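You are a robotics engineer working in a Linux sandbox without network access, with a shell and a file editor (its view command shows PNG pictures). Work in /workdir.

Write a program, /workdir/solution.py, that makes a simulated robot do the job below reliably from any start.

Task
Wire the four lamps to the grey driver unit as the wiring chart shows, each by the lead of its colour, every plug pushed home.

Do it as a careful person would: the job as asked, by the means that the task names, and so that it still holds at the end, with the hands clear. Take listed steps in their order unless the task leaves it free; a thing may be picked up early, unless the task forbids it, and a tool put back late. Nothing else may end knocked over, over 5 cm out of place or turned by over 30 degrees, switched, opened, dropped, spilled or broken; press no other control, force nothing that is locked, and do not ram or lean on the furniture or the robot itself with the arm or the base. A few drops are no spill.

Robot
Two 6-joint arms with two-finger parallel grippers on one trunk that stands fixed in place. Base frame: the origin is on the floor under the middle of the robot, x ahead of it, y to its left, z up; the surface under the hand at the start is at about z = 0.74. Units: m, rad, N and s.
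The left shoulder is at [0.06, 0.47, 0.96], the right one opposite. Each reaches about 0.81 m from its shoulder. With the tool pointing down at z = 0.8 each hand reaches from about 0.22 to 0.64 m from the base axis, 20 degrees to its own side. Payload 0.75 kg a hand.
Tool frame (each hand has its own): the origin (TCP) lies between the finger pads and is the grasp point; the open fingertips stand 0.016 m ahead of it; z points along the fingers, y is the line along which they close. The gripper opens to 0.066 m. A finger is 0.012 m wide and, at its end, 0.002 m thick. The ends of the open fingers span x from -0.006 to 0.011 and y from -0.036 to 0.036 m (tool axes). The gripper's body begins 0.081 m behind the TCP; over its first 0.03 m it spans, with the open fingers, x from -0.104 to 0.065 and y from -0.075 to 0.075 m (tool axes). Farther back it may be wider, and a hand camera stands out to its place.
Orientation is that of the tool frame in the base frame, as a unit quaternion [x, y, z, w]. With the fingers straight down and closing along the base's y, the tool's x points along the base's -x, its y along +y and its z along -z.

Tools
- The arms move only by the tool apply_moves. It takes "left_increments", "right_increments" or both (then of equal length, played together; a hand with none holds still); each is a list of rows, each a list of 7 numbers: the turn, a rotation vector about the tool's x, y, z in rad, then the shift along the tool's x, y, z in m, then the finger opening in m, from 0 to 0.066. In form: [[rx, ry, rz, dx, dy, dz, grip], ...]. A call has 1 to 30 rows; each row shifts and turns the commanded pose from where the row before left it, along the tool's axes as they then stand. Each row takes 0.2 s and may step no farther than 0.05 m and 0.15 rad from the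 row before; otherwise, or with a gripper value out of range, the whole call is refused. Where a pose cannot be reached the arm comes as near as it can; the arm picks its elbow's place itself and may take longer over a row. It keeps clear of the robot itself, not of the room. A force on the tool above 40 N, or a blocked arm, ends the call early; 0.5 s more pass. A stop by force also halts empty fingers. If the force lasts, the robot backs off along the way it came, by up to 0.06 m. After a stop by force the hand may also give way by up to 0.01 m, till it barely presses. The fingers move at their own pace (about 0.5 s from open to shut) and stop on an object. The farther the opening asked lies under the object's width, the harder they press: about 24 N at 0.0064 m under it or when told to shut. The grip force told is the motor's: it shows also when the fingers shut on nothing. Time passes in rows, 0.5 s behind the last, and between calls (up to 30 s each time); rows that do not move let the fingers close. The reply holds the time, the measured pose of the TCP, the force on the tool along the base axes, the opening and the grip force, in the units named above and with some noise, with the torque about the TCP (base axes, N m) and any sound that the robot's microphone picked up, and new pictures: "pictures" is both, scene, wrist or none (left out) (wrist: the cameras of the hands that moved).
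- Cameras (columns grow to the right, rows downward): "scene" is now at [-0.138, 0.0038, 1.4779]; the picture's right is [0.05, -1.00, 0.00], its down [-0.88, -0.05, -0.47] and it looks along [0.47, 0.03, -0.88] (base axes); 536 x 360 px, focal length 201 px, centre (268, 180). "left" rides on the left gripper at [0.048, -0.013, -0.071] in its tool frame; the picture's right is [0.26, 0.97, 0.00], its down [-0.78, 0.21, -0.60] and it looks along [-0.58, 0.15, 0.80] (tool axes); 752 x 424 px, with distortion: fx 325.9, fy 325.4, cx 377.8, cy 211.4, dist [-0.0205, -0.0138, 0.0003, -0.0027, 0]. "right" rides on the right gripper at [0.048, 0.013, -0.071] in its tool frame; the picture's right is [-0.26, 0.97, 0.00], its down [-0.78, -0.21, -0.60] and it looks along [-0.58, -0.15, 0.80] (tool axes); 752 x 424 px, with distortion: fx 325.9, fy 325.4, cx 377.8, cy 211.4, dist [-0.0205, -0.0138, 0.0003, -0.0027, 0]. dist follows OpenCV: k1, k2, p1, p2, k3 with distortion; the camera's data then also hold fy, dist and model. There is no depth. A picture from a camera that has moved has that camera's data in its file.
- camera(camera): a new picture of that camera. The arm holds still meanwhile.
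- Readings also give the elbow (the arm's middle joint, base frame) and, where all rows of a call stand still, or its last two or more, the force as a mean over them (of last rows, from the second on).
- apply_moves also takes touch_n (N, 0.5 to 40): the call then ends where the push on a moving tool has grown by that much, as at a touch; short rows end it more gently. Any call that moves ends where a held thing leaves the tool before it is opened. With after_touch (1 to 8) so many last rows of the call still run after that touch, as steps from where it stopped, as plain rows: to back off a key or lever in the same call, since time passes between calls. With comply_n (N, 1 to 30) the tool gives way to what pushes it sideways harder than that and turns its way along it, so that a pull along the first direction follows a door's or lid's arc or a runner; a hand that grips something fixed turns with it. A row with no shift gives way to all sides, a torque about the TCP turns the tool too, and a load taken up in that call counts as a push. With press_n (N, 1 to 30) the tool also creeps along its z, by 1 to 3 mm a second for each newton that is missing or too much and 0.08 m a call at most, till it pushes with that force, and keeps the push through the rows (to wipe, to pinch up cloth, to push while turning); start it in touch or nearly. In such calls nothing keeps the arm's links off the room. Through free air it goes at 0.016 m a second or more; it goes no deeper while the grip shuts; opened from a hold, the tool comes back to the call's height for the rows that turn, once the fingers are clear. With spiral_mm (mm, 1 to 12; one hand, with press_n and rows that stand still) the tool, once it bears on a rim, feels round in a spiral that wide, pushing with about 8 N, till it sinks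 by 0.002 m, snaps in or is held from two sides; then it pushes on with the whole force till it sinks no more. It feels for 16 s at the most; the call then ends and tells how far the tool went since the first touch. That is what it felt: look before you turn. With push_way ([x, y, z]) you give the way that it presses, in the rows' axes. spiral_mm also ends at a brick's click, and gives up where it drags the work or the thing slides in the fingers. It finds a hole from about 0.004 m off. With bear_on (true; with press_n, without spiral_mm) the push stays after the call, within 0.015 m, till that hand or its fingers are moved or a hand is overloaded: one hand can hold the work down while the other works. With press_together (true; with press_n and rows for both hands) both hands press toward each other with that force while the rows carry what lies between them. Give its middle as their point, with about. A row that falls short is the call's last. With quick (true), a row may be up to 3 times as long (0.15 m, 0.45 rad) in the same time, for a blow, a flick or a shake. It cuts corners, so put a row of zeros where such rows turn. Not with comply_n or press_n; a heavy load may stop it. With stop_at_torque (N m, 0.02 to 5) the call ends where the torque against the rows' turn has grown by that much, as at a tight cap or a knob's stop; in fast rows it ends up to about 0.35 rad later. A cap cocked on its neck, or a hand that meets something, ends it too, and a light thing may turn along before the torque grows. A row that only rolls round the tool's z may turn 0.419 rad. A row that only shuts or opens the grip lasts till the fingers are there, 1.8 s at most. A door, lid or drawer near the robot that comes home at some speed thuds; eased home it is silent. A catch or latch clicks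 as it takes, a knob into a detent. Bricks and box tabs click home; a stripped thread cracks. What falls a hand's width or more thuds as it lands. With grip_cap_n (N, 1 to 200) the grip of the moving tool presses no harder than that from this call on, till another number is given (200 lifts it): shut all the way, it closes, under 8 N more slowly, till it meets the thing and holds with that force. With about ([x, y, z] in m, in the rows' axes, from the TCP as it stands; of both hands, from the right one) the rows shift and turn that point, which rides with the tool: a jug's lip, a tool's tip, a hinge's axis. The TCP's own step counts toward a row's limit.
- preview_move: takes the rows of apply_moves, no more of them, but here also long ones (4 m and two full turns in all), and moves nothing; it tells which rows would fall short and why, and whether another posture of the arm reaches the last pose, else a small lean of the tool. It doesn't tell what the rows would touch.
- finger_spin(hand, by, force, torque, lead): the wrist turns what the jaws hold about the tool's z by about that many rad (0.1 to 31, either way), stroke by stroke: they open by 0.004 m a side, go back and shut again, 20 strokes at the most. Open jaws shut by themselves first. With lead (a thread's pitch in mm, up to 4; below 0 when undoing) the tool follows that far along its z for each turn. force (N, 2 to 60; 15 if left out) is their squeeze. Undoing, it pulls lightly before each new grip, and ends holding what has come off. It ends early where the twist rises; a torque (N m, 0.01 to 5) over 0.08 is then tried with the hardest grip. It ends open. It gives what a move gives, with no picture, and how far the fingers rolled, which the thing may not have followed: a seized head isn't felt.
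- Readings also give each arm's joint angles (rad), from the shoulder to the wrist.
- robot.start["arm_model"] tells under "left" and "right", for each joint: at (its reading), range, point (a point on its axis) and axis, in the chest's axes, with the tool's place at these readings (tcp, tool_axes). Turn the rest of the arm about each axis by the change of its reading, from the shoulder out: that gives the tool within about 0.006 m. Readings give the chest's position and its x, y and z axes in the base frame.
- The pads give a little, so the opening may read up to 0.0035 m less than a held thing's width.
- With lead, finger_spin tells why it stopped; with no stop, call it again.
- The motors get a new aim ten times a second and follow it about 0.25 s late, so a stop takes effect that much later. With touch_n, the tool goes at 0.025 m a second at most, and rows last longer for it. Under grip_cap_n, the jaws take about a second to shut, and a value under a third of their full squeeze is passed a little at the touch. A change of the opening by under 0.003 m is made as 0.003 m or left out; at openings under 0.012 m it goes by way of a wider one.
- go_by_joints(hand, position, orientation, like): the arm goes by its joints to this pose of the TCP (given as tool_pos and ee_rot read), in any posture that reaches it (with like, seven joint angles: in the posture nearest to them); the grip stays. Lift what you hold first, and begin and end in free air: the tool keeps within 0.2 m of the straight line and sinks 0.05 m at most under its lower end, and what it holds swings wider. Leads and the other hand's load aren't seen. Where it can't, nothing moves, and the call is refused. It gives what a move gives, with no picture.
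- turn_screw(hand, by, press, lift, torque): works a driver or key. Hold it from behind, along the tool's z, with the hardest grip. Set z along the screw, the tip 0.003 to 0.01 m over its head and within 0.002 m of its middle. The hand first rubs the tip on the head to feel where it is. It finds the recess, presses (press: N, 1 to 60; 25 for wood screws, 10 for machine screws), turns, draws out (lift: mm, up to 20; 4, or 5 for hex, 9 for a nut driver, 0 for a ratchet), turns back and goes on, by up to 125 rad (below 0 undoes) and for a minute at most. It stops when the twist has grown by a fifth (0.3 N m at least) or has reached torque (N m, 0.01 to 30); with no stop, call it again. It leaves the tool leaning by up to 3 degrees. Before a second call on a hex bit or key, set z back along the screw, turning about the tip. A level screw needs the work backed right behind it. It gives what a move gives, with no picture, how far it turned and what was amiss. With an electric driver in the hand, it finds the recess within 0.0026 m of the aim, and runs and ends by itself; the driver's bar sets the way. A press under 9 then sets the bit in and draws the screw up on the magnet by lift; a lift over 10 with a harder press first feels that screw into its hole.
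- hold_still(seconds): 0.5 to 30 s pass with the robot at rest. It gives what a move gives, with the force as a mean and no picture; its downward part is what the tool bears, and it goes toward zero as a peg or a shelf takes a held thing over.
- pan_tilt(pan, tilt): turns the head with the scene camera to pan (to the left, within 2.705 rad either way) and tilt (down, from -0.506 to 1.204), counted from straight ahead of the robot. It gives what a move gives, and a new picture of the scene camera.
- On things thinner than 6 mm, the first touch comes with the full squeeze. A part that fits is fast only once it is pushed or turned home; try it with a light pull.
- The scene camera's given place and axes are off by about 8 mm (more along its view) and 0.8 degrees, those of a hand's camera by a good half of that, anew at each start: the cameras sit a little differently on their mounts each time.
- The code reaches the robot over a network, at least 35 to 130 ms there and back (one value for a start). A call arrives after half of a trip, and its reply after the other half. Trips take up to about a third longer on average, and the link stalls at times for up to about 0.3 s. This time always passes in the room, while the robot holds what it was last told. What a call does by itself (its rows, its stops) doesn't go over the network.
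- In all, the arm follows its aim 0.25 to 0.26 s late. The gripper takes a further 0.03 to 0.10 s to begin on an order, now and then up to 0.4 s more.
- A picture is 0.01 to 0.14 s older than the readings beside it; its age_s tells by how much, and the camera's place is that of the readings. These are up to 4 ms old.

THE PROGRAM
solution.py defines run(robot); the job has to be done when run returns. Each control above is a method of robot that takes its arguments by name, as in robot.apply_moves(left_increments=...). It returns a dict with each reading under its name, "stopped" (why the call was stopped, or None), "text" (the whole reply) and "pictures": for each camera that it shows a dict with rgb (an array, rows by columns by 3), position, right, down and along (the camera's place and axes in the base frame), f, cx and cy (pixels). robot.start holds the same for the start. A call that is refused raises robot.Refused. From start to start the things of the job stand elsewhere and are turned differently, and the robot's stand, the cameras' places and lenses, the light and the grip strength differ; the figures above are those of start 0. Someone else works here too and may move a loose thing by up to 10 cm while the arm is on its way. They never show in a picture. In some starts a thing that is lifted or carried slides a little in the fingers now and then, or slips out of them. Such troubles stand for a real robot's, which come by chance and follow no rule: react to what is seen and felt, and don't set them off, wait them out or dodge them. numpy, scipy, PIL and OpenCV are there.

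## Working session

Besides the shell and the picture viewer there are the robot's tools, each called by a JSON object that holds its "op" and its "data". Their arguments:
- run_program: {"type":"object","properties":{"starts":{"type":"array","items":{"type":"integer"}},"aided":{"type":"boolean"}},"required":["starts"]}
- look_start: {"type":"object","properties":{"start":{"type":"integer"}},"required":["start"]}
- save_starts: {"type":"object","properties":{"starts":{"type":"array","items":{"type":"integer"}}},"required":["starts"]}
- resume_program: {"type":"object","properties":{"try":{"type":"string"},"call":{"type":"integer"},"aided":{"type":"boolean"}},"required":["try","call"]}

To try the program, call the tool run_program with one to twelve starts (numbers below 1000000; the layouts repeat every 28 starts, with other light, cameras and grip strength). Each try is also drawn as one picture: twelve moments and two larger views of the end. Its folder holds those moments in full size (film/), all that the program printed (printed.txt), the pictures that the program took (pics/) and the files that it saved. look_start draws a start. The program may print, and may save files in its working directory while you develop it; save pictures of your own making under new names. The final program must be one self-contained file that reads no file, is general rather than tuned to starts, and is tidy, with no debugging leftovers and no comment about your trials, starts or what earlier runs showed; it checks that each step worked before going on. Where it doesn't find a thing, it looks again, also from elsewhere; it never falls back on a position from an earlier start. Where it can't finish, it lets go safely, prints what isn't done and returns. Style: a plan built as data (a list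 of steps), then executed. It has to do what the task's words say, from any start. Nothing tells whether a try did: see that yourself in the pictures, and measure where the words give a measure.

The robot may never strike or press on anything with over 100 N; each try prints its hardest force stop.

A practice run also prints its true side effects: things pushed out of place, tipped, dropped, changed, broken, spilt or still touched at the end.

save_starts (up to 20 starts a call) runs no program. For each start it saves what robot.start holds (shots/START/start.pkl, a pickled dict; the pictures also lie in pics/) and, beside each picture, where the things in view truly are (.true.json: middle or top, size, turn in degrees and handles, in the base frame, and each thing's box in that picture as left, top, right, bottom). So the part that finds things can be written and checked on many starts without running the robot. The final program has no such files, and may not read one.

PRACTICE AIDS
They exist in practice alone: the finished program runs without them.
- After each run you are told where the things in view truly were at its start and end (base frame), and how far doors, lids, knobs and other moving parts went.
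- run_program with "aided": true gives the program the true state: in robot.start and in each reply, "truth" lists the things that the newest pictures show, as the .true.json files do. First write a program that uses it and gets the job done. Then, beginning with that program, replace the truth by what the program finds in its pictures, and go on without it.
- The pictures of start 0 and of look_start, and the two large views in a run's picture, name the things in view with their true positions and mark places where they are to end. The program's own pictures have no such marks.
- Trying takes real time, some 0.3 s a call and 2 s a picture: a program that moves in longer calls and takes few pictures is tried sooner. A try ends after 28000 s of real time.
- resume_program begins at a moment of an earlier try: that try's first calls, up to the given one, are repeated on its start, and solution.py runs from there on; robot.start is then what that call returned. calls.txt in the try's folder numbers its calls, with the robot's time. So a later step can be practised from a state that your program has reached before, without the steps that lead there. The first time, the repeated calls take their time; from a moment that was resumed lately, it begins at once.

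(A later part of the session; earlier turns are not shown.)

{"op": "run_program", "data": {"starts": [36,37,38,39,40,41,42,43,44,45,46,47]}}

```text
start 36: the program ran to its end; ended at 781 s after 554 calls; force stops 1, the hardest at 40 N; side effects: none; picture: runs/019_start36/film.png
truly, at the start (base frame, m): blue lead middle [0.336, -0.039, 0.743]; blue plug middle [0.32, 0.154, 0.746], turned -126.0 degrees; blue plug middle [0.349, -0.231, 0.746], turned -51.0 degrees; red lead middle [0.409, 0.108, 0.743]; red plug middle [0.369, 0.297, 0.746], turned -118.0 degrees; red plug middle [0.444, -0.081, 0.746], turned -39.0 degrees; green lead middle [0.301, 0.047, 0.743]; green plug middle [0.301, 0.241, 0.746], turned -107.0 degrees; green plug middle [0.302, -0.145, 0.746], turned -63.0 degrees; yellow lead middle [0.468, -0.027, 0.743]; yellow plug middle [0.445, 0.164, 0.746], turned -128.0 degrees; yellow plug middle [0.487, -0.219, 0.746], turned -44.0 degrees; frosted lens middle [0.378, 0.38, 0.746], turned -90.0 degrees; bezel middle [0.488, 0.415, 0.75], turned -90.0 degrees; reflector middle [0.288, 0.435, 0.75], turned -90.0 degrees; socket lid middle [0.522, -0.305, 0.794], turned to -0.0 degrees (shut 0.0, open 115.0)
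truly, at the end (base frame, m): blue lead middle [0.4, 0.122, 0.761]; blue plug middle [0.487, 0.235, 0.782], turned -102.0 degrees; blue plug middle [0.487, 0.017, 0.782], turned -87.0 degrees; red lead middle [0.425, 0.067, 0.786]; red plug middle [0.486, 0.165, 0.782], turned -73.0 degrees; red plug middle [0.487, 0.088, 0.781], turned 3.0 degrees; green lead middle [0.417, -0.052, 0.768]; green plug middle [0.487, -0.019, 0.782], turned 94.0 degrees; green plug middle [0.487, -0.165, 0.782], turned -60.0 degrees; yellow lead middle [0.395, -0.038, 0.761]; yellow plug middle [0.487, 0.053, 0.782], turned -158.0 degrees; yellow plug middle [0.487, -0.095, 0.782], turned -177.0 degrees; reflector middle [0.288, 0.435, 0.75], turned -90.0 degrees; brown mailer left outer wall middle [0.343, -0.402, 0.741], turned to -0.0 degrees (shut 90.0, open 0.0); brown mailer left front ear middle [0.256, -0.416, 0.741], turned to -0.0 degrees (shut 90.0, open 0.0); brown mailer left wall top middle [0.343, -0.364, 0.741], turned to 0.0 degrees (shut 90.0, open 0.0)
truly, parts that move: socket lid turns from 0 (shut) to 115 (open) degrees: -0 at the start, -0 to -0 on the way, -0 at the end; brown mailer left outer wall turns from 90 (shut) to 0 (open) degrees: -0 at the start, -0 to -0 on the way, -0 at the end; brown mailer left front ear turns from 90 (shut) to 0 (open) degrees: -0 at the start, -0 to -0 on the way, -0 at the end; brown mailer left wall top turns from 90 (shut) to 0 (open) degrees: 0 at the start, 0 to 0 on the way, 0 at the end; brown mailer left inner wall turns from 90 (shut) to 0 (open) degrees: 0 at the start, 0 to 0 on the way, 0 at the end

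start 37: the program ran to its end; ended at 942 s after 645 calls; force stops 0; side effects: none; picture: runs/019_start37/film.png
truly, at the start (base frame, m): red lead middle [0.252, 0.187, 0.743]; red plug middle [0.286, 0.376, 0.746], turned 172.0 degrees; green lead middle [0.36, 0.223, 0.743]; green plug middle [0.395, 0.412, 0.746], turned -133.0 degrees; green plug middle [0.321, 0.034, 0.746], turned -58.0 degrees; yellow lead middle [0.45, 0.122, 0.743]; yellow plug middle [0.448, 0.314, 0.746], turned -135.0 degrees; yellow plug middle [0.447, -0.071, 0.746], turned -50.0 degrees; socket lid middle [0.522, -0.205, 0.794], turned to -0.0 degrees (shut 0.0, open 115.0); brown mailer left inner wall middle [0.343, -0.227, 0.741], turned to 0.0 degrees (shut 90.0, open 0.0); red sample socket middle [0.518, -0.205, 0.768], turned -90.0 degrees; brown mailer left wall top middle [0.343, -0.264, 0.741], turned to 0.0 degrees (shut 90.0, open 0.0); brown mailer left outer wall middle [0.343, -0.302, 0.741], turned to -0.0 degrees (shut 90.0, open 0.0); brown mailer left back ear middle [0.43, -0.316, 0.741], turned to 0.0 degrees (shut 90.0, open 0.0); brown mailer left front ear middle [0.256, -0.316, 0.741], turned to -0.0 degrees (shut 90.0, open 0.0); frosted lens middle [0.378, 0.48, 0.746], turned -90.0 degrees
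truly, at the end (base frame, m): blue lead middle [0.397, 0.225, 0.768]; blue plug middle [0.488, 0.117, 0.782], turned 107.0 degrees; red lead middle [0.385, 0.21, 0.762]; red plug middle [0.487, 0.189, 0.782], turned 131.0 degrees; green lead middle [0.393, 0.001, 0.766]; green plug middle [0.487, -0.066, 0.782], turned -71.0 degrees; green plug middle [0.488, 0.081, 0.782], turned 74.0 degrees; yellow lead middle [0.42, 0.044, 0.777]; yellow plug middle [0.487, 0.153, 0.782], turned -176.0 degrees; yellow plug middle [0.487, 0.005, 0.783], turned -99.0 degrees; brown mailer middle [0.343, -0.43, 0.741], turned -90.0 degrees; brown mailer front wall middle [0.255, -0.43, 0.741], turned to 0.0 degrees (shut 90.0, open 0.0); brown mailer left front ear middle [0.256, -0.316, 0.741], turned to -0.0 degrees (shut 90.0, open 0.0); frosted lens middle [0.378, 0.48, 0.746], turned -90.0 degrees; brown mailer left outer wall middle [0.343, -0.302, 0.741], turned to -0.0 degrees (shut 90.0, open 0.0); reflector middle [0.288, 0.535, 0.75], turned -90.0 degrees
truly, parts that move: socket lid turns from 0 (shut) to 115 (open) degrees: -0 at the start, -0 to -0 on the way, -0 at the end; brown mailer left inner wall turns from 90 (shut) to 0 (open) degrees: 0 at the start, 0 to 0 on the way, 0 at the end; brown mailer left wall top turns from 90 (shut) to 0 (open) degrees: 0 at the start, 0 to 0 on the way, 0 at the end; brown mailer left outer wall turns from 90 (shut) to 0 (open) degrees: -0 at the start, -0 to -0 on the way, -0 at the end; brown mailer left back ear turns from 90 (shut) to 0 (open) degrees: 0 at the start, 0 to 0 on the way, 0 at the end; brown mailer left front ear turns from 90 (shut) to 0 (open) degrees: -0 at the start, -0 to -0 on the way, -0 at the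 end; brown mailer front wall turns from 90 (shut) to 0 (open) degrees: 0 at the start, 0 to 0 on the way, 0 at the end; brown mailer back wall turns from 90 (shut) to 0 (open) degrees: -0 at the start, -0 to -0 on the way, -0 at the end

start 38: the program ran to its end; ended at 587 s after 370 calls; force stops 0; side effects: none; picture: runs/019_start38/film.png
truly, at the start (base frame, m): blue lead middle [0.232, 0.145, 0.744]; blue plug middle [0.244, -0.044, 0.747], turned 86.0 degrees; red lead middle [0.257, 0.055, 0.743]; red plug middle [0.221, 0.239, 0.747], turned 107.0 degrees; red plug middle [0.284, -0.134, 0.746], turned 29.0 degrees; green lead middle [0.326, 0.044, 0.743]; green plug middle [0.33, 0.236, 0.746], turned -124.0 degrees; green plug middle [0.317, -0.149, 0.746], turned -49.0 degrees; yellow lead middle [0.409, -0.055, 0.743]; yellow plug middle [0.408, 0.137, 0.746], turned -135.0 degrees; yellow plug middle [0.405, -0.248, 0.746], turned -50.0 degrees; frosted lens middle [0.378, 0.38, 0.746], turned -90.0 degrees; socket lid middle [0.522, -0.305, 0.794], turned to -0.0 degrees (shut 0.0, open 115.0); brown mailer left inner wall middle [0.343, -0.327, 0.741], turned to 0.0 degrees (shut 90.0, open 0.0); red sample socket middle [0.518, -0.305, 0.768], turned -90.0 degrees; reflector middle [0.288, 0.435, 0.75], turned -90.0 degrees
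truly, at the end (base frame, m): blue lead middle [0.397, 0.125, 0.766]; blue plug middle [0.487, 0.235, 0.782], turned -4.0 degrees; blue plug middle [0.487, 0.017, 0.782], turned -94.0 degrees; red lead middle [0.314, 0.139, 0.754]; red plug middle [0.488, 0.089, 0.782], turned -108.0 degrees; green lead middle [0.387, -0.092, 0.762]; green plug middle [0.487, -0.02, 0.782], turned -86.0 degrees; green plug middle [0.487, -0.165, 0.782], turned -107.0 degrees; yellow lead middle [0.387, -0.021, 0.762]; yellow plug middle [0.487, 0.053, 0.783], turned -27.0 degrees; yellow plug middle [0.488, -0.095, 0.782], turned -141.0 degrees; reflector middle [0.288, 0.435, 0.75], turned -90.0 degrees; brown mailer left outer wall middle [0.343, -0.402, 0.741], turned to -0.0 degrees (shut 90.0, open 0.0); brown mailer left front ear middle [0.256, -0.416, 0.741], turned to -0.0 degrees (shut 90.0, open 0.0); brown mailer left wall top middle [0.343, -0.364, 0.741], turned to 0.0 degrees (shut 90.0, open 0.0); frosted lens middle [0.378, 0.38, 0.746], turned -90.0 degrees
truly, parts that move: socket lid turns from 0 (shut) to 115 (open) degrees: -0 at the start, -0 to -0 on the way, -0 at the end; brown mailer left inner wall turns from 90 (shut) to 0 (open) degrees: 0 at the start, 0 to 0 on the way, 0 at the end; brown mailer left outer wall turns from 90 (shut) to 0 (open) degrees: -0 at the start, -0 to -0 on the way, -0 at the end; brown mailer left front ear turns from 90 (shut) to 0 (open) degrees: -0 at the start, -0 to -0 on the way, -0 at the end; brown mailer left wall top turns from 90 (shut) to 0 (open) degrees: 0 at the start, 0 to 0 on the way, 0 at the end; brown mailer left back ear turns from 90 (shut) to 0 (open) degrees: 0 at the start, 0 to 0 on the way, 0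 at the end
Could not wire the lamps: no loose plug is to be found where a hand can take it. Sockets without a plug pushed home: 2

start 39: the program ran to its end; ended at 588 s after 403 calls; force stops 0; side effects: none; picture: runs/019_start39/film.png
truly, at the start (base frame, m): blue lead middle [0.267, -0.059, 0.743]; blue plug middle [0.246, 0.133, 0.746], turned -130.0 degrees; blue plug middle [0.284, -0.25, 0.746], turned -47.0 degrees; red lead middle [0.298, 0.087, 0.743]; red plug middle [0.304, 0.28, 0.746], turned -132.0 degrees; red plug middle [0.288, -0.105, 0.746], turned -53.0 degrees; green lead middle [0.389, -0.042, 0.743]; green plug middle [0.37, 0.15, 0.746], turned -100.0 degrees; green plug middle [0.429, -0.231, 0.746], turned -47.0 degrees; yellow lead middle [0.391, 0.127, 0.743]; yellow plug middle [0.387, 0.319, 0.746], turned -120.0 degrees; yellow plug middle [0.389, -0.066, 0.746], turned -72.0 degrees; frosted lens middle [0.378, 0.38, 0.746], turned -90.0 degrees; reflector middle [0.288, 0.435, 0.75], turned -90.0 degrees; bezel middle [0.488, 0.415, 0.75], turned -90.0 degrees; brown mailer left inner wall middle [0.343, -0.327, 0.741], turned to 0.0 degrees (shut 90.0, open 0.0)
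truly, at the end (base frame, m): blue lead middle [0.399, 0.124, 0.763]; blue plug middle [0.487, 0.235, 0.782], turned -14.0 degrees; blue plug middle [0.487, 0.016, 0.782], turned 93.0 degrees; red lead middle [0.406, 0.081, 0.764]; red plug middle [0.487, 0.164, 0.782], turned -137.0 degrees; red plug middle [0.487, 0.088, 0.782], turned -121.0 degrees; green lead middle [0.407, -0.056, 0.772]; green plug middle [0.487, -0.019, 0.781], turned 98.0 degrees; yellow lead middle [0.406, -0.018, 0.774]; yellow plug middle [0.487, 0.053, 0.782], turned -103.0 degrees; yellow plug middle [0.487, -0.095, 0.782], turned 142.0 degrees; reflector middle [0.288, 0.435, 0.75], turned -90.0 degrees; brown mailer left outer wall middle [0.343, -0.402, 0.741], turned to -0.0 degrees (shut 90.0, open 0.0); brown mailer left wall top middle [0.343, -0.364, 0.741], turned to 0.0 degrees (shut 90.0, open 0.0); brown mailer left front ear middle [0.256, -0.416, 0.741], turned to -0.0 degrees (shut 90.0, open 0.0); frosted lens middle [0.378, 0.38, 0.746], turned -90.0 degrees
truly, parts that move: brown mailer left inner wall turns from 90 (shut) to 0 (open) degrees: 0 at the start, 0 to 0 on the way, 0 at the end; brown mailer left outer wall turns from 90 (shut) to 0 (open) degrees: -0 at the start, -0 to -0 on the way, -0 at the end; brown mailer left front ear turns from 90 (shut) to 0 (open) degrees: -0 at the start, -0 to -0 on the way, -0 at the end; brown mailer left wall top turns from 90 (shut) to 0 (open) degrees: 0 at the start, 0 to 0 on the way, 0 at the end; socket lid turns from 0 (shut) to 115 (open) degrees: -0 at the start, -0 to -0 on the way, -0 at the end

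start 40: the program ran to its end; ended at 1005 s after 701 calls; force stops 1, the hardest at 40 N; side effects: none; picture: runs/019_start40/film.png
truly, at the start (base frame, m): blue lead middle [0.246, -0.023, 0.743]; blue plug middle [0.248, 0.17, 0.746], turned -137.0 degrees; blue plug middle [0.239, -0.216, 0.746], turned -54.0 degrees; red lead middle [0.306, -0.034, 0.743]; red plug middle [0.322, 0.158, 0.746], turned -135.0 degrees; red plug middle [0.286, -0.226, 0.746], turned -56.0 degrees; green lead middle [0.394, 0.079, 0.743]; green plug middle [0.451, 0.264, 0.746], turned -140.0 degrees; green plug middle [0.332, -0.103, 0.746], turned -65.0 degrees; yellow lead middle [0.438, 0.139, 0.743]; yellow plug middle [0.496, 0.323, 0.746], turned -153.0 degrees; yellow plug middle [0.377, -0.044, 0.746], turned -68.0 degrees; brown mailer left inner wall middle [0.343, -0.327, 0.741], turned to 0.0 degrees (shut 90.0, open 0.0); socket lid middle [0.522, -0.305, 0.794], turned to -0.0 degrees (shut 0.0, open 115.0); brown mailer left wall top middle [0.343, -0.364, 0.741], turned to 0.0 degrees (shut 90.0, open 0.0); red sample socket middle [0.518, -0.305, 0.768], turned -90.0 degrees
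truly, at the end (base frame, m): blue lead middle [0.407, 0.121, 0.768]; blue plug middle [0.487, 0.235, 0.782], turned -175.0 degrees; blue plug middle [0.487, 0.017, 0.782], turned -87.0 degrees; red lead middle [0.407, 0.079, 0.769]; red plug middle [0.487, 0.165, 0.782], turned -161.0 degrees; red plug middle [0.487, 0.09, 0.782], turned -86.0 degrees; green lead middle [0.436, -0.044, 0.776]; green plug middle [0.475, -0.018, 0.75], turned -48.0 degrees; green plug middle [0.488, -0.165, 0.782], turned -118.0 degrees; yellow lead middle [0.394, -0.006, 0.764]; yellow plug middle [0.487, 0.054, 0.783], turned 82.0 degrees; yellow plug middle [0.487, -0.094, 0.782], turned 167.0 degrees; reflector middle [0.288, 0.435, 0.75], turned -90.0 degrees; frosted lens middle [0.378, 0.38, 0.746], turned -90.0 degrees; heat sink middle [0.398, 0.515, 0.763], turned -90.0 degrees; red sample socket middle [0.518, -0.305, 0.768], turned -90.0 degrees
truly, parts that move: brown mailer left inner wall turns from 90 (shut) to 0 (open) degrees: 0 at the start, 0 to 0 on the way, 0 at the end; socket lid turns from 0 (shut) to 115 (open) degrees: -0 at the start, -0 to -0 on the way, -0 at the end; brown mailer left wall top turns from 90 (shut) to 0 (open) degrees: 0 at the start, 0 to 0 on the way, 0 at the end; brown mailer left outer wall turns from 90 (shut) to 0 (open) degrees: -0 at the start, -0 to -0 on the way, -0 at the end; brown mailer left front ear turns from 90 (shut) to 0 (open) degrees: -0 at the start, -0 to -0 on the way, -0 at the end
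 - _T0 > _MOST_TIME: raise RuntimeError("development guard")
                                                                   ^^^^^^^^^^^^^^^^^^^^^^^^^^^^^^^^^^^^^^^
RuntimeError: development guard

start 41: the program ran to its end; ended at 606 s after 401 calls; force stops 0; side effects: none; picture: runs/019_start41/film.png
truly, at the start (base frame, m): blue lead middle [0.311, -0.046, 0.746]; blue plug middle [0.373, 0.137, 0.746], turned 71.0 degrees; blue plug middle [0.251, -0.228, 0.746], turned -156.0 degrees; red lead middle [0.281, 0.101, 0.743]; red plug middle [0.254, 0.292, 0.746], turned -122.0 degrees; red plug middle [0.303, -0.091, 0.746], turned -56.0 degrees; green lead middle [0.339, 0.121, 0.743]; green plug middle [0.314, 0.312, 0.746], turned -115.0 degrees; green plug middle [0.359, -0.071, 0.746], turned -37.0 degrees; yellow lead middle [0.44, -0.089, 0.743]; yellow plug middle [0.449, 0.104, 0.746], turned -138.0 degrees; yellow plug middle [0.427, -0.281, 0.746], turned -53.0 degrees; brown mailer left inner wall middle [0.343, -0.327, 0.741], turned to 0.0 degrees (shut 90.0, open 0.0); socket lid middle [0.522, -0.305, 0.794], turned to -0.0 degrees (shut 0.0, open 115.0); brown mailer left wall top middle [0.343, -0.364, 0.741], turned to 0.0 degrees (shut 90.0, open 0.0); red sample socket middle [0.518, -0.305, 0.768], turned -90.0 degrees
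truly, at the end (base frame, m): blue lead middle [0.396, 0.125, 0.771]; blue plug middle [0.487, 0.017, 0.782], turned -95.0 degrees; red lead middle [0.395, 0.085, 0.772]; red plug middle [0.487, 0.164, 0.782], turned 40.0 degrees; red plug middle [0.487, 0.088, 0.782], turned -8.0 degrees; green lead middle [0.387, -0.091, 0.763]; green plug middle [0.487, -0.018, 0.782], turned 85.0 degrees; green plug middle [0.487, -0.165, 0.782], turned -154.0 degrees; yellow lead middle [0.386, -0.018, 0.766]; yellow plug middle [0.487, 0.053, 0.782], turned -11.0 degrees; yellow plug middle [0.488, -0.095, 0.782], turned -104.0 degrees; reflector middle [0.288, 0.435, 0.75], turned -90.0 degrees; brown mailer left outer wall middle [0.343, -0.402, 0.741], turned to -0.0 degrees (shut 90.0, open 0.0); brown mailer left front ear middle [0.256, -0.416, 0.741], turned to -0.0 degrees (shut 90.0, open 0.0); brown mailer left wall top middle [0.343, -0.364, 0.741], turned to 0.0 degrees (shut 90.0, open 0.0); frosted lens middle [0.378, 0.38, 0.746], turned -90.0 degrees
truly, parts that move: brown mailer left inner wall turns from 90 (shut) to 0 (open) degrees: 0 at the start, 0 to 0 on the way, 0 at the end; socket lid turns from 0 (shut) to 115 (open) degrees: -0 at the start, -0 to -0 on the way, -0 at the end; brown mailer left wall top turns from 90 (shut) to 0 (open) degrees: 0 at the start, 0 to 0 on the way, 0 at the end; brown mailer left outer wall turns from 90 (shut) to 0 (open) degrees: -0 at the start, -0 to -0 on the way, -0 at the end; brown mailer left front ear turns from 90 (shut) to 0 (open) degrees: -0 at the start, -0 to -0 on the way, -0 at the end

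start 42: the program ran to its end; ended at 985 s after 701 calls; force stops 0; side effects: none; picture: runs/019_start42/film.png
truly, at the start (base frame, m): blue lead middle [0.228, 0.003, 0.743]; blue plug middle [0.227, 0.196, 0.746], turned -136.0 degrees; blue plug middle [0.225, -0.189, 0.746], turned -53.0 degrees; red lead middle [0.331, -0.093, 0.744]; red plug middle [0.283, 0.093, 0.747], turned 105.0 degrees; red plug middle [0.373, -0.281, 0.746], turned -13.0 degrees; green lead middle [0.319, 0.064, 0.743]; green plug middle [0.366, 0.251, 0.746], turned -123.0 degrees; green plug middle [0.266, -0.122, 0.746], turned -53.0 degrees; yellow lead middle [0.46, -0.096, 0.743]; yellow plug middle [0.432, 0.094, 0.746], turned -127.0 degrees; yellow plug middle [0.483, -0.288, 0.746], turned -42.0 degrees; socket lid middle [0.522, -0.355, 0.794], turned to -0.0 degrees (shut 0.0, open 115.0); frosted lens middle [0.378, 0.33, 0.746], turned -90.0 degrees; brown mailer left inner wall middle [0.343, -0.377, 0.741], turned to 0.0 degrees (shut 90.0, open 0.0); red sample socket middle [0.518, -0.355, 0.768], turned -90.0 degrees
truly, at the end (base frame, m): blue lead middle [0.422, 0.043, 0.795]; blue plug middle [0.486, 0.184, 0.782], turned 84.0 degrees; blue plug middle [0.488, -0.033, 0.782], turned 91.0 degrees; red lead middle [0.389, 0.046, 0.768]; red plug middle [0.488, 0.115, 0.782], turned -162.0 degrees; red plug middle [0.487, 0.039, 0.781], turned -22.0 degrees; green lead middle [0.389, -0.13, 0.76]; green plug middle [0.487, -0.069, 0.782], turned 155.0 degrees; green plug middle [0.487, -0.214, 0.782], turned -117.0 degrees; yellow lead middle [0.388, -0.06, 0.764]; yellow plug middle [0.487, 0.003, 0.783], turned -82.0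 degrees; yellow plug middle [0.487, -0.145, 0.782], turned 134.0 degrees; socket lid middle [0.522, -0.355, 0.794], turned to -0.0 degrees (shut 0.0, open 115.0); red sample socket middle [0.518, -0.355, 0.768], turned -90.0 degrees; brown mailer left inner wall middle [0.343, -0.377, 0.741], turned to 0.0 degrees (shut 90.0, open 0.0); brown mailer left wall top middle [0.343, -0.414, 0.741], turned to 0.0 degrees (shut 90.0, open 0.0)
truly, parts that move: socket lid turns from 0 (shut) to 115 (open) degrees: -0 at the start, -0 to -0 on the way, -0 at the end; brown mailer left inner wall turns from 90 (shut) to 0 (open) degrees: 0 at the start, 0 to 0 on the way, 0 at the end; brown mailer left wall top turns from 90 (shut) to 0 (open) degrees: 0 at the start, 0 to 0 on the way, 0 at the end; brown mailer left outer wall turns from 90 (shut) to 0 (open) degrees: -0 at the start, -0 to -0 on the way, -0 at the end; brown mailer left front ear turns from 90 (shut) to 0 (open) degrees: -0 at the start, -0 to -0 on the way, -0 at the end; brown mailer left back ear turns from 90 (shut) to 0 (open) degrees: 0 at the start, 0 to 0 on the way, 0 at the end; brown mailer left lid wing turns from 90 (shut) to 0 (open) degrees: 0 at the start, 0 to 0 on the way, 0 at the end
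 - _T0 > _MOST_TIME: raise RuntimeError("development guard")
                                                                   ^^^^^^^^^^^^^^^^^^^^^^^^^^^^^^^^^^^^^^^
RuntimeError: development guard

start 43: the program ran to its end; ended at 770 s after 510 calls; force stops 1, the hardest at 40 N; side effects: none; picture: runs/019_start43/film.png
truly, at the start (base frame, m): blue lead middle [0.341, -0.141, 0.744]; blue plug middle [0.373, 0.047, 0.746], turned 152.0 degrees; blue plug middle [0.3, -0.329, 0.746], turned -43.0 degrees; red lead middle [0.375, -0.151, 0.743]; red plug middle [0.312, 0.031, 0.746], turned -98.0 degrees; red plug middle [0.422, -0.337, 0.746], turned -37.0 degrees; green lead middle [0.337, 0.015, 0.744]; green plug middle [0.313, 0.205, 0.746], turned -143.0 degrees; green plug middle [0.339, -0.179, 0.747], turned 99.0 degrees; yellow lead middle [0.43, -0.012, 0.743]; yellow plug middle [0.429, 0.181, 0.746], turned -135.0 degrees; yellow plug middle [0.426, -0.204, 0.746], turned -51.0 degrees; frosted lens middle [0.378, 0.28, 0.746], turned -90.0 degrees; reflector middle [0.288, 0.335, 0.75], turned -90.0 degrees; socket lid middle [0.522, -0.405, 0.794], turned to -0.0 degrees (shut 0.0, open 115.0); brown mailer left inner wall middle [0.343, -0.427, 0.741], turned to 0.0 degrees (shut 90.0, open 0.0)
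truly, at the end (base frame, m): blue lead middle [0.437, 0.0, 0.782]; blue plug middle [0.487, 0.136, 0.782], turned 61.0 degrees; blue plug middle [0.487, -0.083, 0.782], turned -10.0 degrees; red lead middle [0.423, -0.02, 0.77]; red plug middle [0.487, -0.011, 0.781], turned -98.0 degrees; red plug middle [0.487, 0.064, 0.782], turned 92.0 degrees; green lead middle [0.411, -0.166, 0.767]; green plug middle [0.487, -0.119, 0.782], turned 14.0 degrees; green plug middle [0.487, -0.265, 0.782], turned -149.0 degrees; yellow lead middle [0.389, -0.116, 0.76]; yellow plug middle [0.487, -0.047, 0.782], turned 85.0 degrees; yellow plug middle [0.488, -0.195, 0.782], turned -63.0 degrees; brown mailer left inner wall middle [0.343, -0.427, 0.741], turned to 0.0 degrees (shut 90.0, open 0.0); heat sink middle [0.398, 0.415, 0.763], turned -90.0 degrees; reflector middle [0.288, 0.335, 0.75], turned -90.0 degrees; brown mailer left wall top middle [0.343, -0.464, 0.741], turned to 0.0 degrees (shut 90.0, open 0.0)
truly, parts that move: socket lid turns from 0 (shut) to 115 (open) degrees: -0 at the start, -0 to -0 on the way, -0 at the end; brown mailer left inner wall turns from 90 (shut) to 0 (open) degrees: 0 at the start, 0 to 0 on the way, 0 at the end; brown mailer left wall top turns from 90 (shut) to 0 (open) degrees: 0 at the start, 0 to 0 on the way, 0 at the end; brown mailer left outer wall turns from 90 (shut) to 0 (open) degrees: -0 at the start, -0 to -0 on the way, -0 at the end; brown mailer left front ear turns from 90 (shut) to 0 (open) degrees: -0 at the start, -0 to -0 on the way, -0 at the end; brown mailer left back ear turns from 90 (shut) to 0 (open) degrees: 0 at the start, 0 to 0 on the way, 0 at the end

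start 44: the program ran to its end; ended at 631 s after 407 calls; force stops 0; side effects: none; picture: runs/019_start44/film.png
truly, at the start (base frame, m): blue lead middle [0.245, -0.119, 0.743]; blue plug middle [0.242, 0.074, 0.746], turned -135.0 degrees; blue plug middle [0.243, -0.312, 0.746], turned -53.0 degrees; red lead middle [0.263, 0.07, 0.743]; red plug middle [0.25, 0.262, 0.746], turned -107.0 degrees; red plug middle [0.268, -0.123, 0.746], turned -67.0 degrees; green lead middle [0.448, 0.001, 0.743]; green plug middle [0.456, 0.193, 0.746], turned -125.0 degrees; green plug middle [0.435, -0.192, 0.746], turned -50.0 degrees; yellow lead middle [0.376, -0.097, 0.743]; yellow plug middle [0.406, 0.094, 0.746], turned -144.0 degrees; yellow plug middle [0.342, -0.286, 0.746], turned -60.0 degrees; frosted lens middle [0.378, 0.33, 0.746], turned -90.0 degrees; reflector middle [0.288, 0.385, 0.75], turned -90.0 degrees; bezel middle [0.488, 0.365, 0.75], turned -90.0 degrees; brown mailer left inner wall middle [0.343, -0.377, 0.741], turned to 0.0 degrees (shut 90.0, open 0.0)
truly, at the end (base frame, m): blue lead middle [0.407, 0.055, 0.771]; blue plug middle [0.487, 0.185, 0.782], turned 125.0 degrees; blue plug middle [0.487, -0.033, 0.782], turned -83.0 degrees; red lead middle [0.409, 0.024, 0.77]; red plug middle [0.487, 0.115, 0.782], turned 2.0 degrees; red plug middle [0.487, 0.038, 0.782], turned -74.0 degrees; green lead middle [0.394, -0.119, 0.762]; green plug middle [0.487, -0.069, 0.783], turned -8.0 degrees; yellow lead middle [0.39, -0.084, 0.762]; yellow plug middle [0.487, 0.002, 0.782], turned 97.0 degrees; reflector middle [0.288, 0.385, 0.75], turned -90.0 degrees; brown mailer left wall top middle [0.343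, -0.414, 0.741], turned to 0.0 degrees (shut 90.0, open 0.0); brown mailer left inner wall middle [0.343, -0.377, 0.741], turned to 0.0 degrees (shut 90.0, open 0.0); brown mailer left outer wall middle [0.343, -0.452, 0.741], turned to -0.0 degrees (shut 90.0, open 0.0); heat sink middle [0.398, 0.465, 0.763], turned -90.0 degrees; brown mailer left front ear middle [0.256, -0.466, 0.741], turned to -0.0 degrees (shut 90.0, open 0.0)
truly, parts that move: brown mailer left inner wall turns from 90 (shut) to 0 (open) degrees: 0 at the start, 0 to 0 on the way, 0 at the end; brown mailer left wall top turns from 90 (shut) to 0 (open) degrees: 0 at the start, 0 to 0 on the way, 0 at the end; brown mailer left outer wall turns from 90 (shut) to 0 (open) degrees: -0 at the start, -0 to -0 on the way, -0 at the end; brown mailer left front ear turns from 90 (shut) to 0 (open) degrees: -0 at the start, -0 to -0 on the way, -0 at the end; socket lid turns from 0 (shut) to 115 (open) degrees: -0 at the start, -0 to -0 on the way, -0 at the end

start 45: the program ran to its end; ended at 642 s after 423 calls; force stops 0; side effects: none; picture: runs/019_start45/film.png
truly, at the start (base frame, m): blue lead middle [0.235, -0.05, 0.743]; blue plug middle [0.226, 0.143, 0.746], turned -133.0 degrees; blue plug middle [0.24, -0.242, 0.746], turned -51.0 degrees; red lead middle [0.29, -0.048, 0.743]; red plug middle [0.291, 0.144, 0.746], turned -130.0 degrees; red plug middle [0.284, -0.241, 0.746], turned -52.0 degrees; green lead middle [0.338, 0.056, 0.743]; green plug middle [0.353, 0.248, 0.746], turned -126.0 degrees; green plug middle [0.32, -0.136, 0.746], turned -52.0 degrees; yellow lead middle [0.44, 0.073, 0.743]; yellow plug middle [0.469, 0.263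, 0.746], turned -144.0 degrees; yellow plug middle [0.407, -0.117, 0.746], turned -59.0 degrees; frosted lens middle [0.378, 0.33, 0.746], turned -90.0 degrees; reflector middle [0.288, 0.385, 0.75], turned -90.0 degrees; bezel middle [0.488, 0.365, 0.75], turned -90.0 degrees; brown mailer left inner wall middle [0.343, -0.377, 0.741], turned to 0.0 degrees (shut 90.0, open 0.0)
truly, at the end (base frame, m): blue lead middle [0.398, 0.075, 0.764]; blue plug middle [0.487, -0.033, 0.782], turned 92.0 degrees; red lead middle [0.394, 0.044, 0.759]; red plug middle [0.487, 0.114, 0.782], turned 126.0 degrees; red plug middle [0.487, 0.038, 0.783], turned 101.0 degrees; green lead middle [0.415, -0.097, 0.769]; green plug middle [0.488, -0.069, 0.782], turned -55.0 degrees; green plug middle [0.487, -0.215, 0.782], turned -54.0 degrees; yellow lead middle [0.388, -0.063, 0.759]; yellow plug middle [0.487, 0.002, 0.781], turned 112.0 degrees; yellow plug middle [0.487, -0.145, 0.782], turned 172.0 degrees; reflector middle [0.288, 0.385, 0.75], turned -90.0 degrees; brown mailer left wall top middle [0.343, -0.414, 0.741], turned to 0.0 degrees (shut 90.0, open 0.0); brown mailer left inner wall middle [0.343, -0.377, 0.741], turned to 0.0 degrees (shut 90.0, open 0.0); brown mailer left outer wall middle [0.343, -0.452, 0.741], turned to -0.0 degrees (shut 90.0, open 0.0); brown mailer left front ear middle [0.256, -0.466, 0.741], turned to -0.0 degrees (shut 90.0, open 0.0)
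truly, parts that move: brown mailer left inner wall turns from 90 (shut) to 0 (open) degrees: 0 at the start, 0 to 0 on the way, 0 at the end; brown mailer left wall top turns from 90 (shut) to 0 (open) degrees: 0 at the start, 0 to 0 on the way, 0 at the end; brown mailer left outer wall turns from 90 (shut) to 0 (open) degrees: -0 at the start, -0 to -0 on the way, -0 at the end; brown mailer left front ear turns from 90 (shut) to 0 (open) degrees: -0 at the start, -0 to -0 on the way, -0 at the end; socket lid turns from 0 (shut) to 115 (open) degrees: -0 at the start, -0 to -0 on the way, -0 at the end

start 46: the program ran to its end; ended at 627 s after 431 calls; force stops 0; side effects: none; picture: runs/019_start46/film.png
truly, at the start (base frame, m): blue lead middle [0.24, -0.149, 0.743]; blue plug middle [0.26, -0.34, 0.746], turned -46.0 degrees; red lead middle [0.298, 0.03, 0.743]; red plug middle [0.303, 0.223, 0.746], turned -131.0 degrees; red plug middle [0.288, -0.163, 0.746], turned -53.0 degrees; green lead middle [0.386, -0.161, 0.743]; green plug middle [0.43, 0.027, 0.746], turned -134.0 degrees; green plug middle [0.338, -0.347, 0.746], turned -61.0 degrees; yellow lead middle [0.418, -0.01, 0.744]; yellow plug middle [0.447, 0.181, 0.746], turned -131.0 degrees; yellow plug middle [0.393, -0.201, 0.746], turned -60.0 degrees; socket lid middle [0.522, -0.405, 0.794], turned to -0.0 degrees (shut 0.0, open 115.0); brown mailer left inner wall middle [0.343, -0.427, 0.741], turned to 0.0 degrees (shut 90.0, open 0.0); frosted lens middle [0.378, 0.28, 0.746], turned -90.0 degrees; brown mailer left wall top middle [0.343, -0.464, 0.741], turned to 0.0 degrees (shut 90.0, open 0.0); red sample socket middle [0.518, -0.405, 0.768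], turned -90.0 degrees
truly, at the end (base frame, m): blue lead middle [0.397, 0.025, 0.769]; blue plug middle [0.488, 0.135, 0.782], turned -101.0 degrees; blue plug middle [0.487, -0.083, 0.782], turned -116.0 degrees; red lead middle [0.384, 0.012, 0.763]; red plug middle [0.487, 0.065, 0.782], turned 104.0 degrees; red plug middle [0.487, -0.011, 0.782], turned 91.0 degrees; green lead middle [0.392, -0.196, 0.76]; green plug middle [0.488, -0.119, 0.782], turned 68.0 degrees; green plug middle [0.488, -0.265, 0.782], turned 176.0 degrees; yellow lead middle [0.387, -0.12, 0.763]; yellow plug middle [0.487, -0.047, 0.783], turned 18.0 degrees; yellow plug middle [0.488, -0.195, 0.782], turned -109.0 degrees; reflector middle [0.288, 0.335, 0.75], turned -90.0 degrees; heat sink middle [0.398, 0.415, 0.763], turned -90.0 degrees; brown mailer left inner wall middle [0.342, -0.428, 0.742], turned to 0.0 degrees (shut 90.0, open 0.0); brown mailer left wall top middle [0.342, -0.466, 0.742], turned to 0.0 degrees (shut 90.0, open 0.0)
truly, parts that move: socket lid turns from 0 (shut) to 115 (open) degrees: -0 at the start, -0 to -0 on the way, -0 at the end; brown mailer left inner wall turns from 90 (shut) to 0 (open) degrees: 0 at the start, 0 to 0 on the way, 0 at the end; brown mailer left wall top turns from 90 (shut) to 0 (open) degrees: 0 at the start, 0 to 0 on the way, 0 at the end; brown mailer left outer wall turns from 90 (shut) to 0 (open) degrees: -0 at the start, -0 to 0.1 on the way, 0.1 at the end; brown mailer left front ear turns from 90 (shut) to 0 (open) degrees: -0 at the start, -0 to -0 on the way, -0 at the end; brown mailer left back ear turns from 90 (shut) to 0 (open) degrees: 0 at the start, 0 to 0 on the way, 0 at the end

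start 47: the program ran to its end; ended at 187 s after 68 calls; force stops 0; side effects: none; picture: runs/019_start47/film.png
truly, at the start (base frame, m): blue lead middle [0.233, -0.018, 0.743]; blue plug middle [0.227, 0.175, 0.746], turned -134.0 degrees; blue plug middle [0.235, -0.21, 0.746], turned -52.0 degrees; red lead middle [0.308, 0.009, 0.743]; red plug middle [0.297, 0.202, 0.746], turned -94.0 degrees; red plug middle [0.348, -0.18, 0.746], turned -58.0 degrees; green lead middle [0.34, 0.153, 0.743]; green plug middle [0.356, 0.345, 0.746], turned -128.0 degrees; green plug middle [0.319, -0.039, 0.746], turned -59.0 degrees; yellow lead middle [0.47, 0.0, 0.743]; yellow plug middle [0.425, 0.187, 0.746], turned -126.0 degrees; yellow plug middle [0.512, -0.188, 0.746], turned 33.0 degrees; socket lid middle [0.522, -0.255, 0.794], turned to -0.0 degrees (shut 0.0, open 115.0); brown mailer left inner wall middle [0.343, -0.277, 0.741], turned to 0.0 degrees (shut 90.0, open 0.0); red sample socket middle [0.518, -0.255, 0.768], turned -90.0 degrees; brown mailer left wall top middle [0.343, -0.314, 0.741], turned to 0.0 degrees (shut 90.0, open 0.0)
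truly, at the end (base frame, m): blue lead middle [0.233, -0.018, 0.743]; blue plug middle [0.227, 0.175, 0.746], turned -134.0 degrees; blue plug middle [0.235, -0.21, 0.746], turned -52.0 degrees; red lead middle [0.308, 0.009, 0.743]; red plug middle [0.297, 0.202, 0.746], turned -94.0 degrees; red plug middle [0.348, -0.18, 0.746], turned -58.0 degrees; green lead middle [0.34, 0.153, 0.743]; green plug middle [0.356, 0.345, 0.746], turned -128.0 degrees; green plug middle [0.319, -0.039, 0.746], turned -59.0 degrees; yellow lead middle [0.47, 0.0, 0.743]; yellow plug middle [0.425, 0.187, 0.746], turned -126.0 degrees; brown mailer left front ear middle [0.256, -0.366, 0.741], turned to -0.0 degrees (shut 90.0, open 0.0); brown mailer left outer wall middle [0.343, -0.352, 0.741], turned to -0.0 degrees (shut 90.0, open 0.0); frosted lens middle [0.378, 0.43, 0.746], turned -90.0 degrees; reflector middle [0.288, 0.485, 0.75], turned -90.0 degrees; brown mailer middle [0.343, -0.48, 0.741], turned -90.0 degrees
truly, parts that move: socket lid turns from 0 (shut) to 115 (open) degrees: -0 at the start, -0 to -0 on the way, -0 at the end; brown mailer left inner wall turns from 90 (shut) to 0 (open) degrees: 0 at the start, 0 to 0 on the way, 0 at the end; brown mailer left wall top turns from 90 (shut) to 0 (open) degrees: 0 at the start, 0 to 0 on the way, 0 at the end; brown mailer left front ear turns from 90 (shut) to 0 (open) degrees: -0 at the start, -0 to -0 on the way, -0 at the end; brown mailer left outer wall turns from 90 (shut) to 0 (open) degrees: -0 at the start, -0 to -0 on the way, -0 at the end; brown mailer front wall turns from 90 (shut) to 0 (open) degrees: 0 at the start, 0 to 0 on the way, 0 at the end
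Could not read the wiring chart: the wiring chart cannot be read. Sockets without a plug pushed home: 1 2 3 4 A B C D
```

```bash
cd /workdir && python sum.py '019*' | sed 's/\( \[. 0\.[6-9][0-9] -\?[0-9.]*\]\)\{6,\}/ [review ok]/; s/\( \[. [01]\.[09][0-9] -\?[0-9.]*\]\)\{6,\}/ [review ok]/' | cut -c1-230 | head -150
```

```text
== runs/019_start36
[63] gR t30 r0 w0 a0 >4 s0 c0.4: E snap@20 [4 0.99 0.5]
[105] rL t30 r0 w0 a0 >2 s0 c0.5: E snap@17 [2 0.95 0.6]
[145] rL t30 r0 w0 a0 >A s0 c0.7: E snap@20 [A 0.97 0.0]
[186] bR t30 r0 w0 a0 >C s12 c1.2: E snap@17 [C 0.91 0.2]
[226] bL t30 r0 w0 a0 >1 s0 c1.1: E snap@17 [1 0.98 0.3]
[266] gL t30 r12 w0 a0 >D s-12 c2.9: FAIL the left hand cannot reach [0.317 0.124 0.87 ]
[277] yR t20 r24 w0 a0 >3 s0 c3.4: FAIL the fingers do not get down beside the plug
[291] yL t30 r-12 w-15 a-9 >B s0 c3.9: E snap@17 [B 0.97 0.3]
[332] gL t30 r0 w15 a-9 >D s-12 c2.3: E snap@20 [D 0.95 0.3]
[375] yR t30 r12 w15 a-9 >3 s0 c2.7: E snap@17 [review ok]
[426] bL t30 r0 w0 a0 >C s12 c0.0: E STOP d2.1 E miss@17/1.1 d0.7 held0.54 E miss@17/-0.5 d-0.7 E snap@17 {pop snap} [review ok]
[554] calls 554 real 1479 cpu 87 clock 781.1
== runs/019_start37
[57] rL t30 r0 w0 a0 >2 s0 c0.5: E snap@20 [2 0.97 0.7]
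[98] gL t30 r0 w0 a0 >D s0 c0.8: E snap@20 [D 0.99 -0.4]
[139] rL t30 r-12 w-15 a0 >A s0 c1.9: E snap@17 [A 0.99 -0.1]
[181] gL t30 r0 w0 a-5 >4 s-24 c2.6: E snap@20 [4 0.94 -1.0]
[224] bL t20 r24 w0 a0 >1 s0 c2.7: FAIL the left hand was stopped: out of reach
[235] yL t20 r-24 w-15 a0 >B s0 c3.4: FAIL the fingers do not hold the plug alone
[257] yL t30 r-12 w-15 a-9 >B s0 c2.8: E snap@20 [B 0.99 0.5]
[300] yR t30 r0 w0 a0 >3 s12 c1.4: held0.42 E snap@17 {pop snap} [review ok]
[351] gR t30 r0 w15 a0 >4 s0 c1.2: E STOP d0.8 E STOP d0.7 E miss@17/1.5 d1.5 E snap@20 {snap pop} [review ok]
[467] yL t30 r0 w0 a0 >3 s-12 c1.1: E snap@20 [3 0.97 0.5]
[506] bL t20 r24 w0 a-9 >1 s0 c4.1: FAIL the left hand was stopped: out of reach
[518] bL t20 r24 w15 a0 >1 s0 c5.0: FAIL the fingers do not hold the plug alone
[541] bL t20 r24 w0 a-9 >1 s0 c6.2: FAIL the left hand was stopped: out of reach
[553] bL t20 r24 w15 a0 >1 s0 c7.1: E snap@20 [1 0.98 1.1]
[595] bL t30 r0 w-15 a0 >C s0 c1.4: E snap@20 [review ok]
[645] calls 645 real 1696 cpu 106 clock 941.6
== runs/019_start38
[63] gR t30 r0 w0 a0 >4 s0 c0.4: E snap@17 [4 0.98 1.1]
[104] yL t30 r0 w0 a0 >B s0 c0.4: E snap@20 [B 0.99 0.5]
[144] yR t30 r0 w0 a0 >3 s0 c0.7: E snap@17 [3 0.98 0.6]
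[184] gR t30 r0 w0 a0 >D s0 c0.8: E snap@17 [D 0.98 -0.3]
[226] rL t30 r0 w-15 a0 >A s0 c1.0: E snap@17 [A 0.98 -0.0]
[264] bL t20 r24 w0 a0 >1 s0 c3.1: E snap@20 [1 0.98 0.5]
[307] bL t30 r-12 w0 a-5 >C s-12 c1.3: E snap@20 [C 0.98 -0.6]
[370] calls 370 real 1124 cpu 81 clock 586.6
== runs/019_start39
[63] rL t30 r0 w0 a0 >2 s0 c0.5: E snap@20 [2 0.95 0.4]
[104] yL t30 r0 w0 a0 >B s0 c0.6: E snap@17 [B 0.99 0.1]
[145] gL t30 r0 w0 a0 >D s-12 c0.9: E snap@17 [D 0.99 -0.4]
[185] bR t30 r0 w0 a0 >C s12 c1.1: E snap@17 [C 0.95 -0.5]
[225] rL t30 r12 w0 a0 >A s0 c1.3: E snap@20 [A 0.99 0.0]
[268] gR t30 r0 w0 a0 >4 s0 c0.6: E snap@17 [4 0.98 0.3]
[308] yR t30 r0 w0 a0 >3 s0 c1.2: E snap@17 [3 0.99 0.2]
[351] bL t20 r24 w0 a0 >1 s0 c2.8: E snap@20 [review ok]
[403] calls 403 real 1186 cpu 72 clock 587.7
== runs/019_start40
[63] rL t30 r0 w0 a0 >2 s0 c0.2: E snap@17 [2 0.96 0.4]
[103] gR t30 r0 w0 a0 >4 s0 c0.5: E snap@14 [4 0.98 0.3]
[142] rL t30 r0 w0 a0 >A s0 c0.5: E snap@17 [A 0.99 -0.2]
[182] bL t30 r12 w15 a0 >1 s0 c1.3: E snap@20 [1 0.94 -0.4]
[225] bL t30 r0 w0 a0 >C s0 c0.5: E snap@14 [C 0.96 -0.4]
[266] gL t30 r0 w0 a-5 >D s-12 c2.6: E snap@17 [D 0.98 0.2]
[306] yL t30 r0 w0 a0 >B s0 c0.8: held0.55 E STOP d-4.6 E STOP d-3.8 E STOP d-3.2 held0.60 E STOP d-0.8 FAIL the pin does not go into its hole [B 0.00 -2.3]
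[408] yL t20 r-24 w0 a0 >B s0 c4.0: E miss@20/2.2 d1.5 E snap@17 [B 0.99 0.3]
[488] yR t30 r0 w0 a0 >3 s0 c3.0: held0.55 held0.53 E miss@17/1.4 held0.54 d5.6 E snap@23 [review ok]
[560] gR t30 r0 w0 a0 >4 s5 c0.0: E snap@17 {pop snap} [review ok]
[603] rL t30 r0 w0 a0 >A s-1 c0.0: E snap@23 {pop snap} [review ok]
[650] bL t30 r0 w0 a0 >C s-13 c0.0: E snap@20 {pop pop snap} [review ok]
[698] gR t30 r0 w0 a0 >D s-7 c0.0:
[701] calls 701 real 2267 cpu 92 clock 1005.2
== runs/019_start41
[63] bL t30 r0 w0 a0 >1 s0 c0.2: E snap@20 [1 0.96 0.9]
[104] rL t30 r0 w0 a0 >A s0 c0.3: E snap@17 [A 0.99 0.2]
[145] bL t30 r0 w0 a0 >C s-12 c0.4: E snap@20 [C 0.99 -0.0]
[187] gR t20 r0 w0 a0 >4 s0 c0.6: E snap@17 [4 0.97 0.6]
[227] yR t30 r0 w0 a0 >3 s0 c0.6: E snap@17 [3 0.98 0.6]
[268] yL t30 r0 w0 a0 >B s0 c0.2: E snap@17 [B 0.96 0.2]
[308] rL t30 r12 w0 a0 >2 s0 c1.0: E snap@20 [2 0.93 1.0]
[351] gL t30 r0 w0 a0 >D s-12 c0.7: E snap@17 [review ok]
[401] calls 401 real 1158 cpu 74 clock 605.8
== runs/019_start42
[63] rL t30 r0 w0 a0 >2 s0 c0.3: E snap@20 [2 0.95 0.3]
[104] gR t20 r0 w0 a0 >4 s0 c0.9: E snap@20 [4 0.98 0.5]
[145] gR t30 r0 w0 a0 >D s0 c0.3: E snap@17 [D 0.99 -1.4]
[186] bL t20 r12 w15 a0 >1 s0 c1.7: E snap@17 [1 0.97 0.6]
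[227] bR t30 r-12 w0 a0 >C s0 c1.1: FAIL the right hand cannot reach [ 0.266 -0.066  0.87
[237] bR t30 r-12 w0 a-9 >C s0 c2.6: FAIL the right hand cannot reach [ 0.27  -0.057  0.87
[248] rR t30 r0 w0 a0 >A s12 c2.9: E snap@17 [A 0.96 -0.7]
[288] yR t30 r-12 w0 a0 >B s12 c3.2: E snap@20 [B 0.99 -0.2]
[331] bR t30 r12 w-15 a0 >C s0 c3.3: E snap@20 [C 0.86 -0.4]
[375] yR t20 r24 w0 a0 >3 s0 c3.5: FAIL the fingers do not hold the plug alone
[399] yR t30 r24 w0 a-9 >3 s0 c4.5: E snap@20 [review ok]
[451] rL t30 r0 w0 a0 >A s11 c0.0: E snap@20 {pop snap} [review ok]
[519] yL t30 r0 w0 a0 >B s10 c0.0: FAIL the fingers do not hold the plug alone {pop} [review ok]
[567] yR t30 r0 w15 a0 >B s12 c6.4: held0.59 E STOP held0.55 d-0.4 E STOP [B 1.00 -0.0] [review ok]
[637] bR t30 r0 w0 a0 >C s5 c0.0: E snap@17 {pop snap} [4 0.98 -0.3] [3 0.98 -0.4] [D 0.99 -1.0] [C 0.99 -0.4] [B 1.00 -0.3] [review ok]
[701] calls 701 real 1790 cpu 97 clock 984.6
== runs/019_start43
[63] bR t30 r0 w0 a0 >C s0 c0.5: E snap@17 [C 0.99 0.4]
[104] gR t30 r0 w0 a0 >4 s0 c0.2: E snap@23 [4 0.97 0.2]
[146] bL t30 r0 w0 a0 >1 s0 c0.3: E snap@20 [1 0.99 0.5]
[188] gR t30 r0 w0 a0 >D s0 c0.2: E snap@20 [D 0.99 0.5]
[228] yR t30 r12 w0 a0 >3 s0 c0.9: E snap@20 [3 0.98 0.2]
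[270] rR t30 r0 w0 a0 >A s12 c1.1: E snap@20 [A 0.97 -0.1]
[312] rR t30 r0 w0 a0 >2 s24 c2.1: E snap@17 [2 0.94 -0.9]
[354] yL t30 r-12 w0 a0 >B s-12 c5.3: FAIL the fingers do not get down beside the plug
[371] yL t30 r-12 w0 a0 >B s-12 c9.1: held0.58 E STOP d5.0 E snap@20 [review ok]
[439] bL t30 r0 w0 a0 >1 s-10 c0.0: E snap@23 {pop snap} [4 0.98 -0.1] [3 0.98 -0.2] [D 1.00 0.3] [review ok]
[510] calls 510 real 1419 cpu 80 clock 770.2
== runs/019_start44
[63] yR t30 r0 w0 a0 >3 s0 c0.5: E snap@17 [3 0.99 0.4]
[104] yL t30 r0 w0 a0 >B s-12 c0.6: E snap@20 [B 0.96 0.0]
[145] rL t30 r0 w-15 a0 >A s0 c0.9: E snap@17 [A 0.99 -0.3]
[186] rL t30 r12 w0 a0 >2 s0 c1.2: E snap@20 [2 0.95 0.7]
[230] bL t30 r12 w15 a0 >1 s0 c1.3: E snap@17 [1 0.98 0.2]
[272] bR t30 r0 w0 a0 >C s0 c0.3: E snap@17 [C 1.00 0.1]
[312] gR t30 r12 w15 a0 >4 s0 c1.4: E snap@17 [4 0.97 0.4]
[354] gR t30 r0 w0 a-9 >D s0 c3.2: E snap@20 [review ok]
[407] calls 407 real 1215 cpu 76 clock 631.1
== runs/019_start45
[63] rL t30 r0 w0 a0 >2 s0 c0.3: E snap@17 [2 0.95 0.3]
[102] gR t30 r0 w0 a0 >4 s0 c0.3: E snap@17 [4 0.98 -0.0]
[142] gR t30 r0 w0 a0 >D s0 c0.4: E snap@20 [D 0.99 -0.0]
[183] yR t20 r12 w0 a0 >3 s0 c1.1: E snap@20 [3 0.98 -0.4]
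[225] yL t30 r0 w-15 a0 >B s-12 c1.3: E snap@17 [B 0.97 0.2]
[265] rR t30 r0 w0 a0 >A s24 c1.8: E snap@20 [A 0.99 -0.5]
[307] bR t30 r-12 w-15 a0 >C s0 c1.8: E snap@17 [C 0.97 -0.4]
[348] bL t30 r24 w0 a0 >1 s0 c2.6: FAIL the fingers do not hold the plug alone
[370] bL t30 r24 w0 a-9 >1 s0 c4.0: E snap@20 [review ok]
[423] calls 423 real 1184 cpu 79 clock 641.5
== runs/019_start46
[63] gR t30 r0 w0 a0 >D s0 c0.3: E snap@17 [D 0.99 0.0]
[105] yR t30 r0 w0 a0 >3 s0 c0.3: E snap@20 [3 0.98 0.3]
[147] rR t30 r0 w0 a0 >A s12 c0.6: E snap@17 [A 0.99 -0.3]
[188] gR t30 r0 w0 a0 >4 s0 c0.6: E snap@20 [4 0.98 0.6]
[230] rL t30 r0 w0 a0 >2 s0 c0.7: E snap@20 [2 0.94 0.1]
[271] bR t30 r-12 w0 a0 >C s0 c1.1: E snap@17 [C 0.99 -0.7]
[312] yR t30 r-12 w0 a-9 >B s0 c1.9: E snap@20 [B 0.99 0.0]
[356] bL t20 r24 w0 a0 >1 s0 c2.8: FAIL the fingers do not hold the plug alone
[378] bL t20 r24 w0 a-9 >1 s0 c4.2: E snap@20 [review ok]
[431] calls 431 real 1179 cpu 75 clock 627.5
== runs/019_start47

[68] calls 68 real 401 cpu 66 clock 187.0
```

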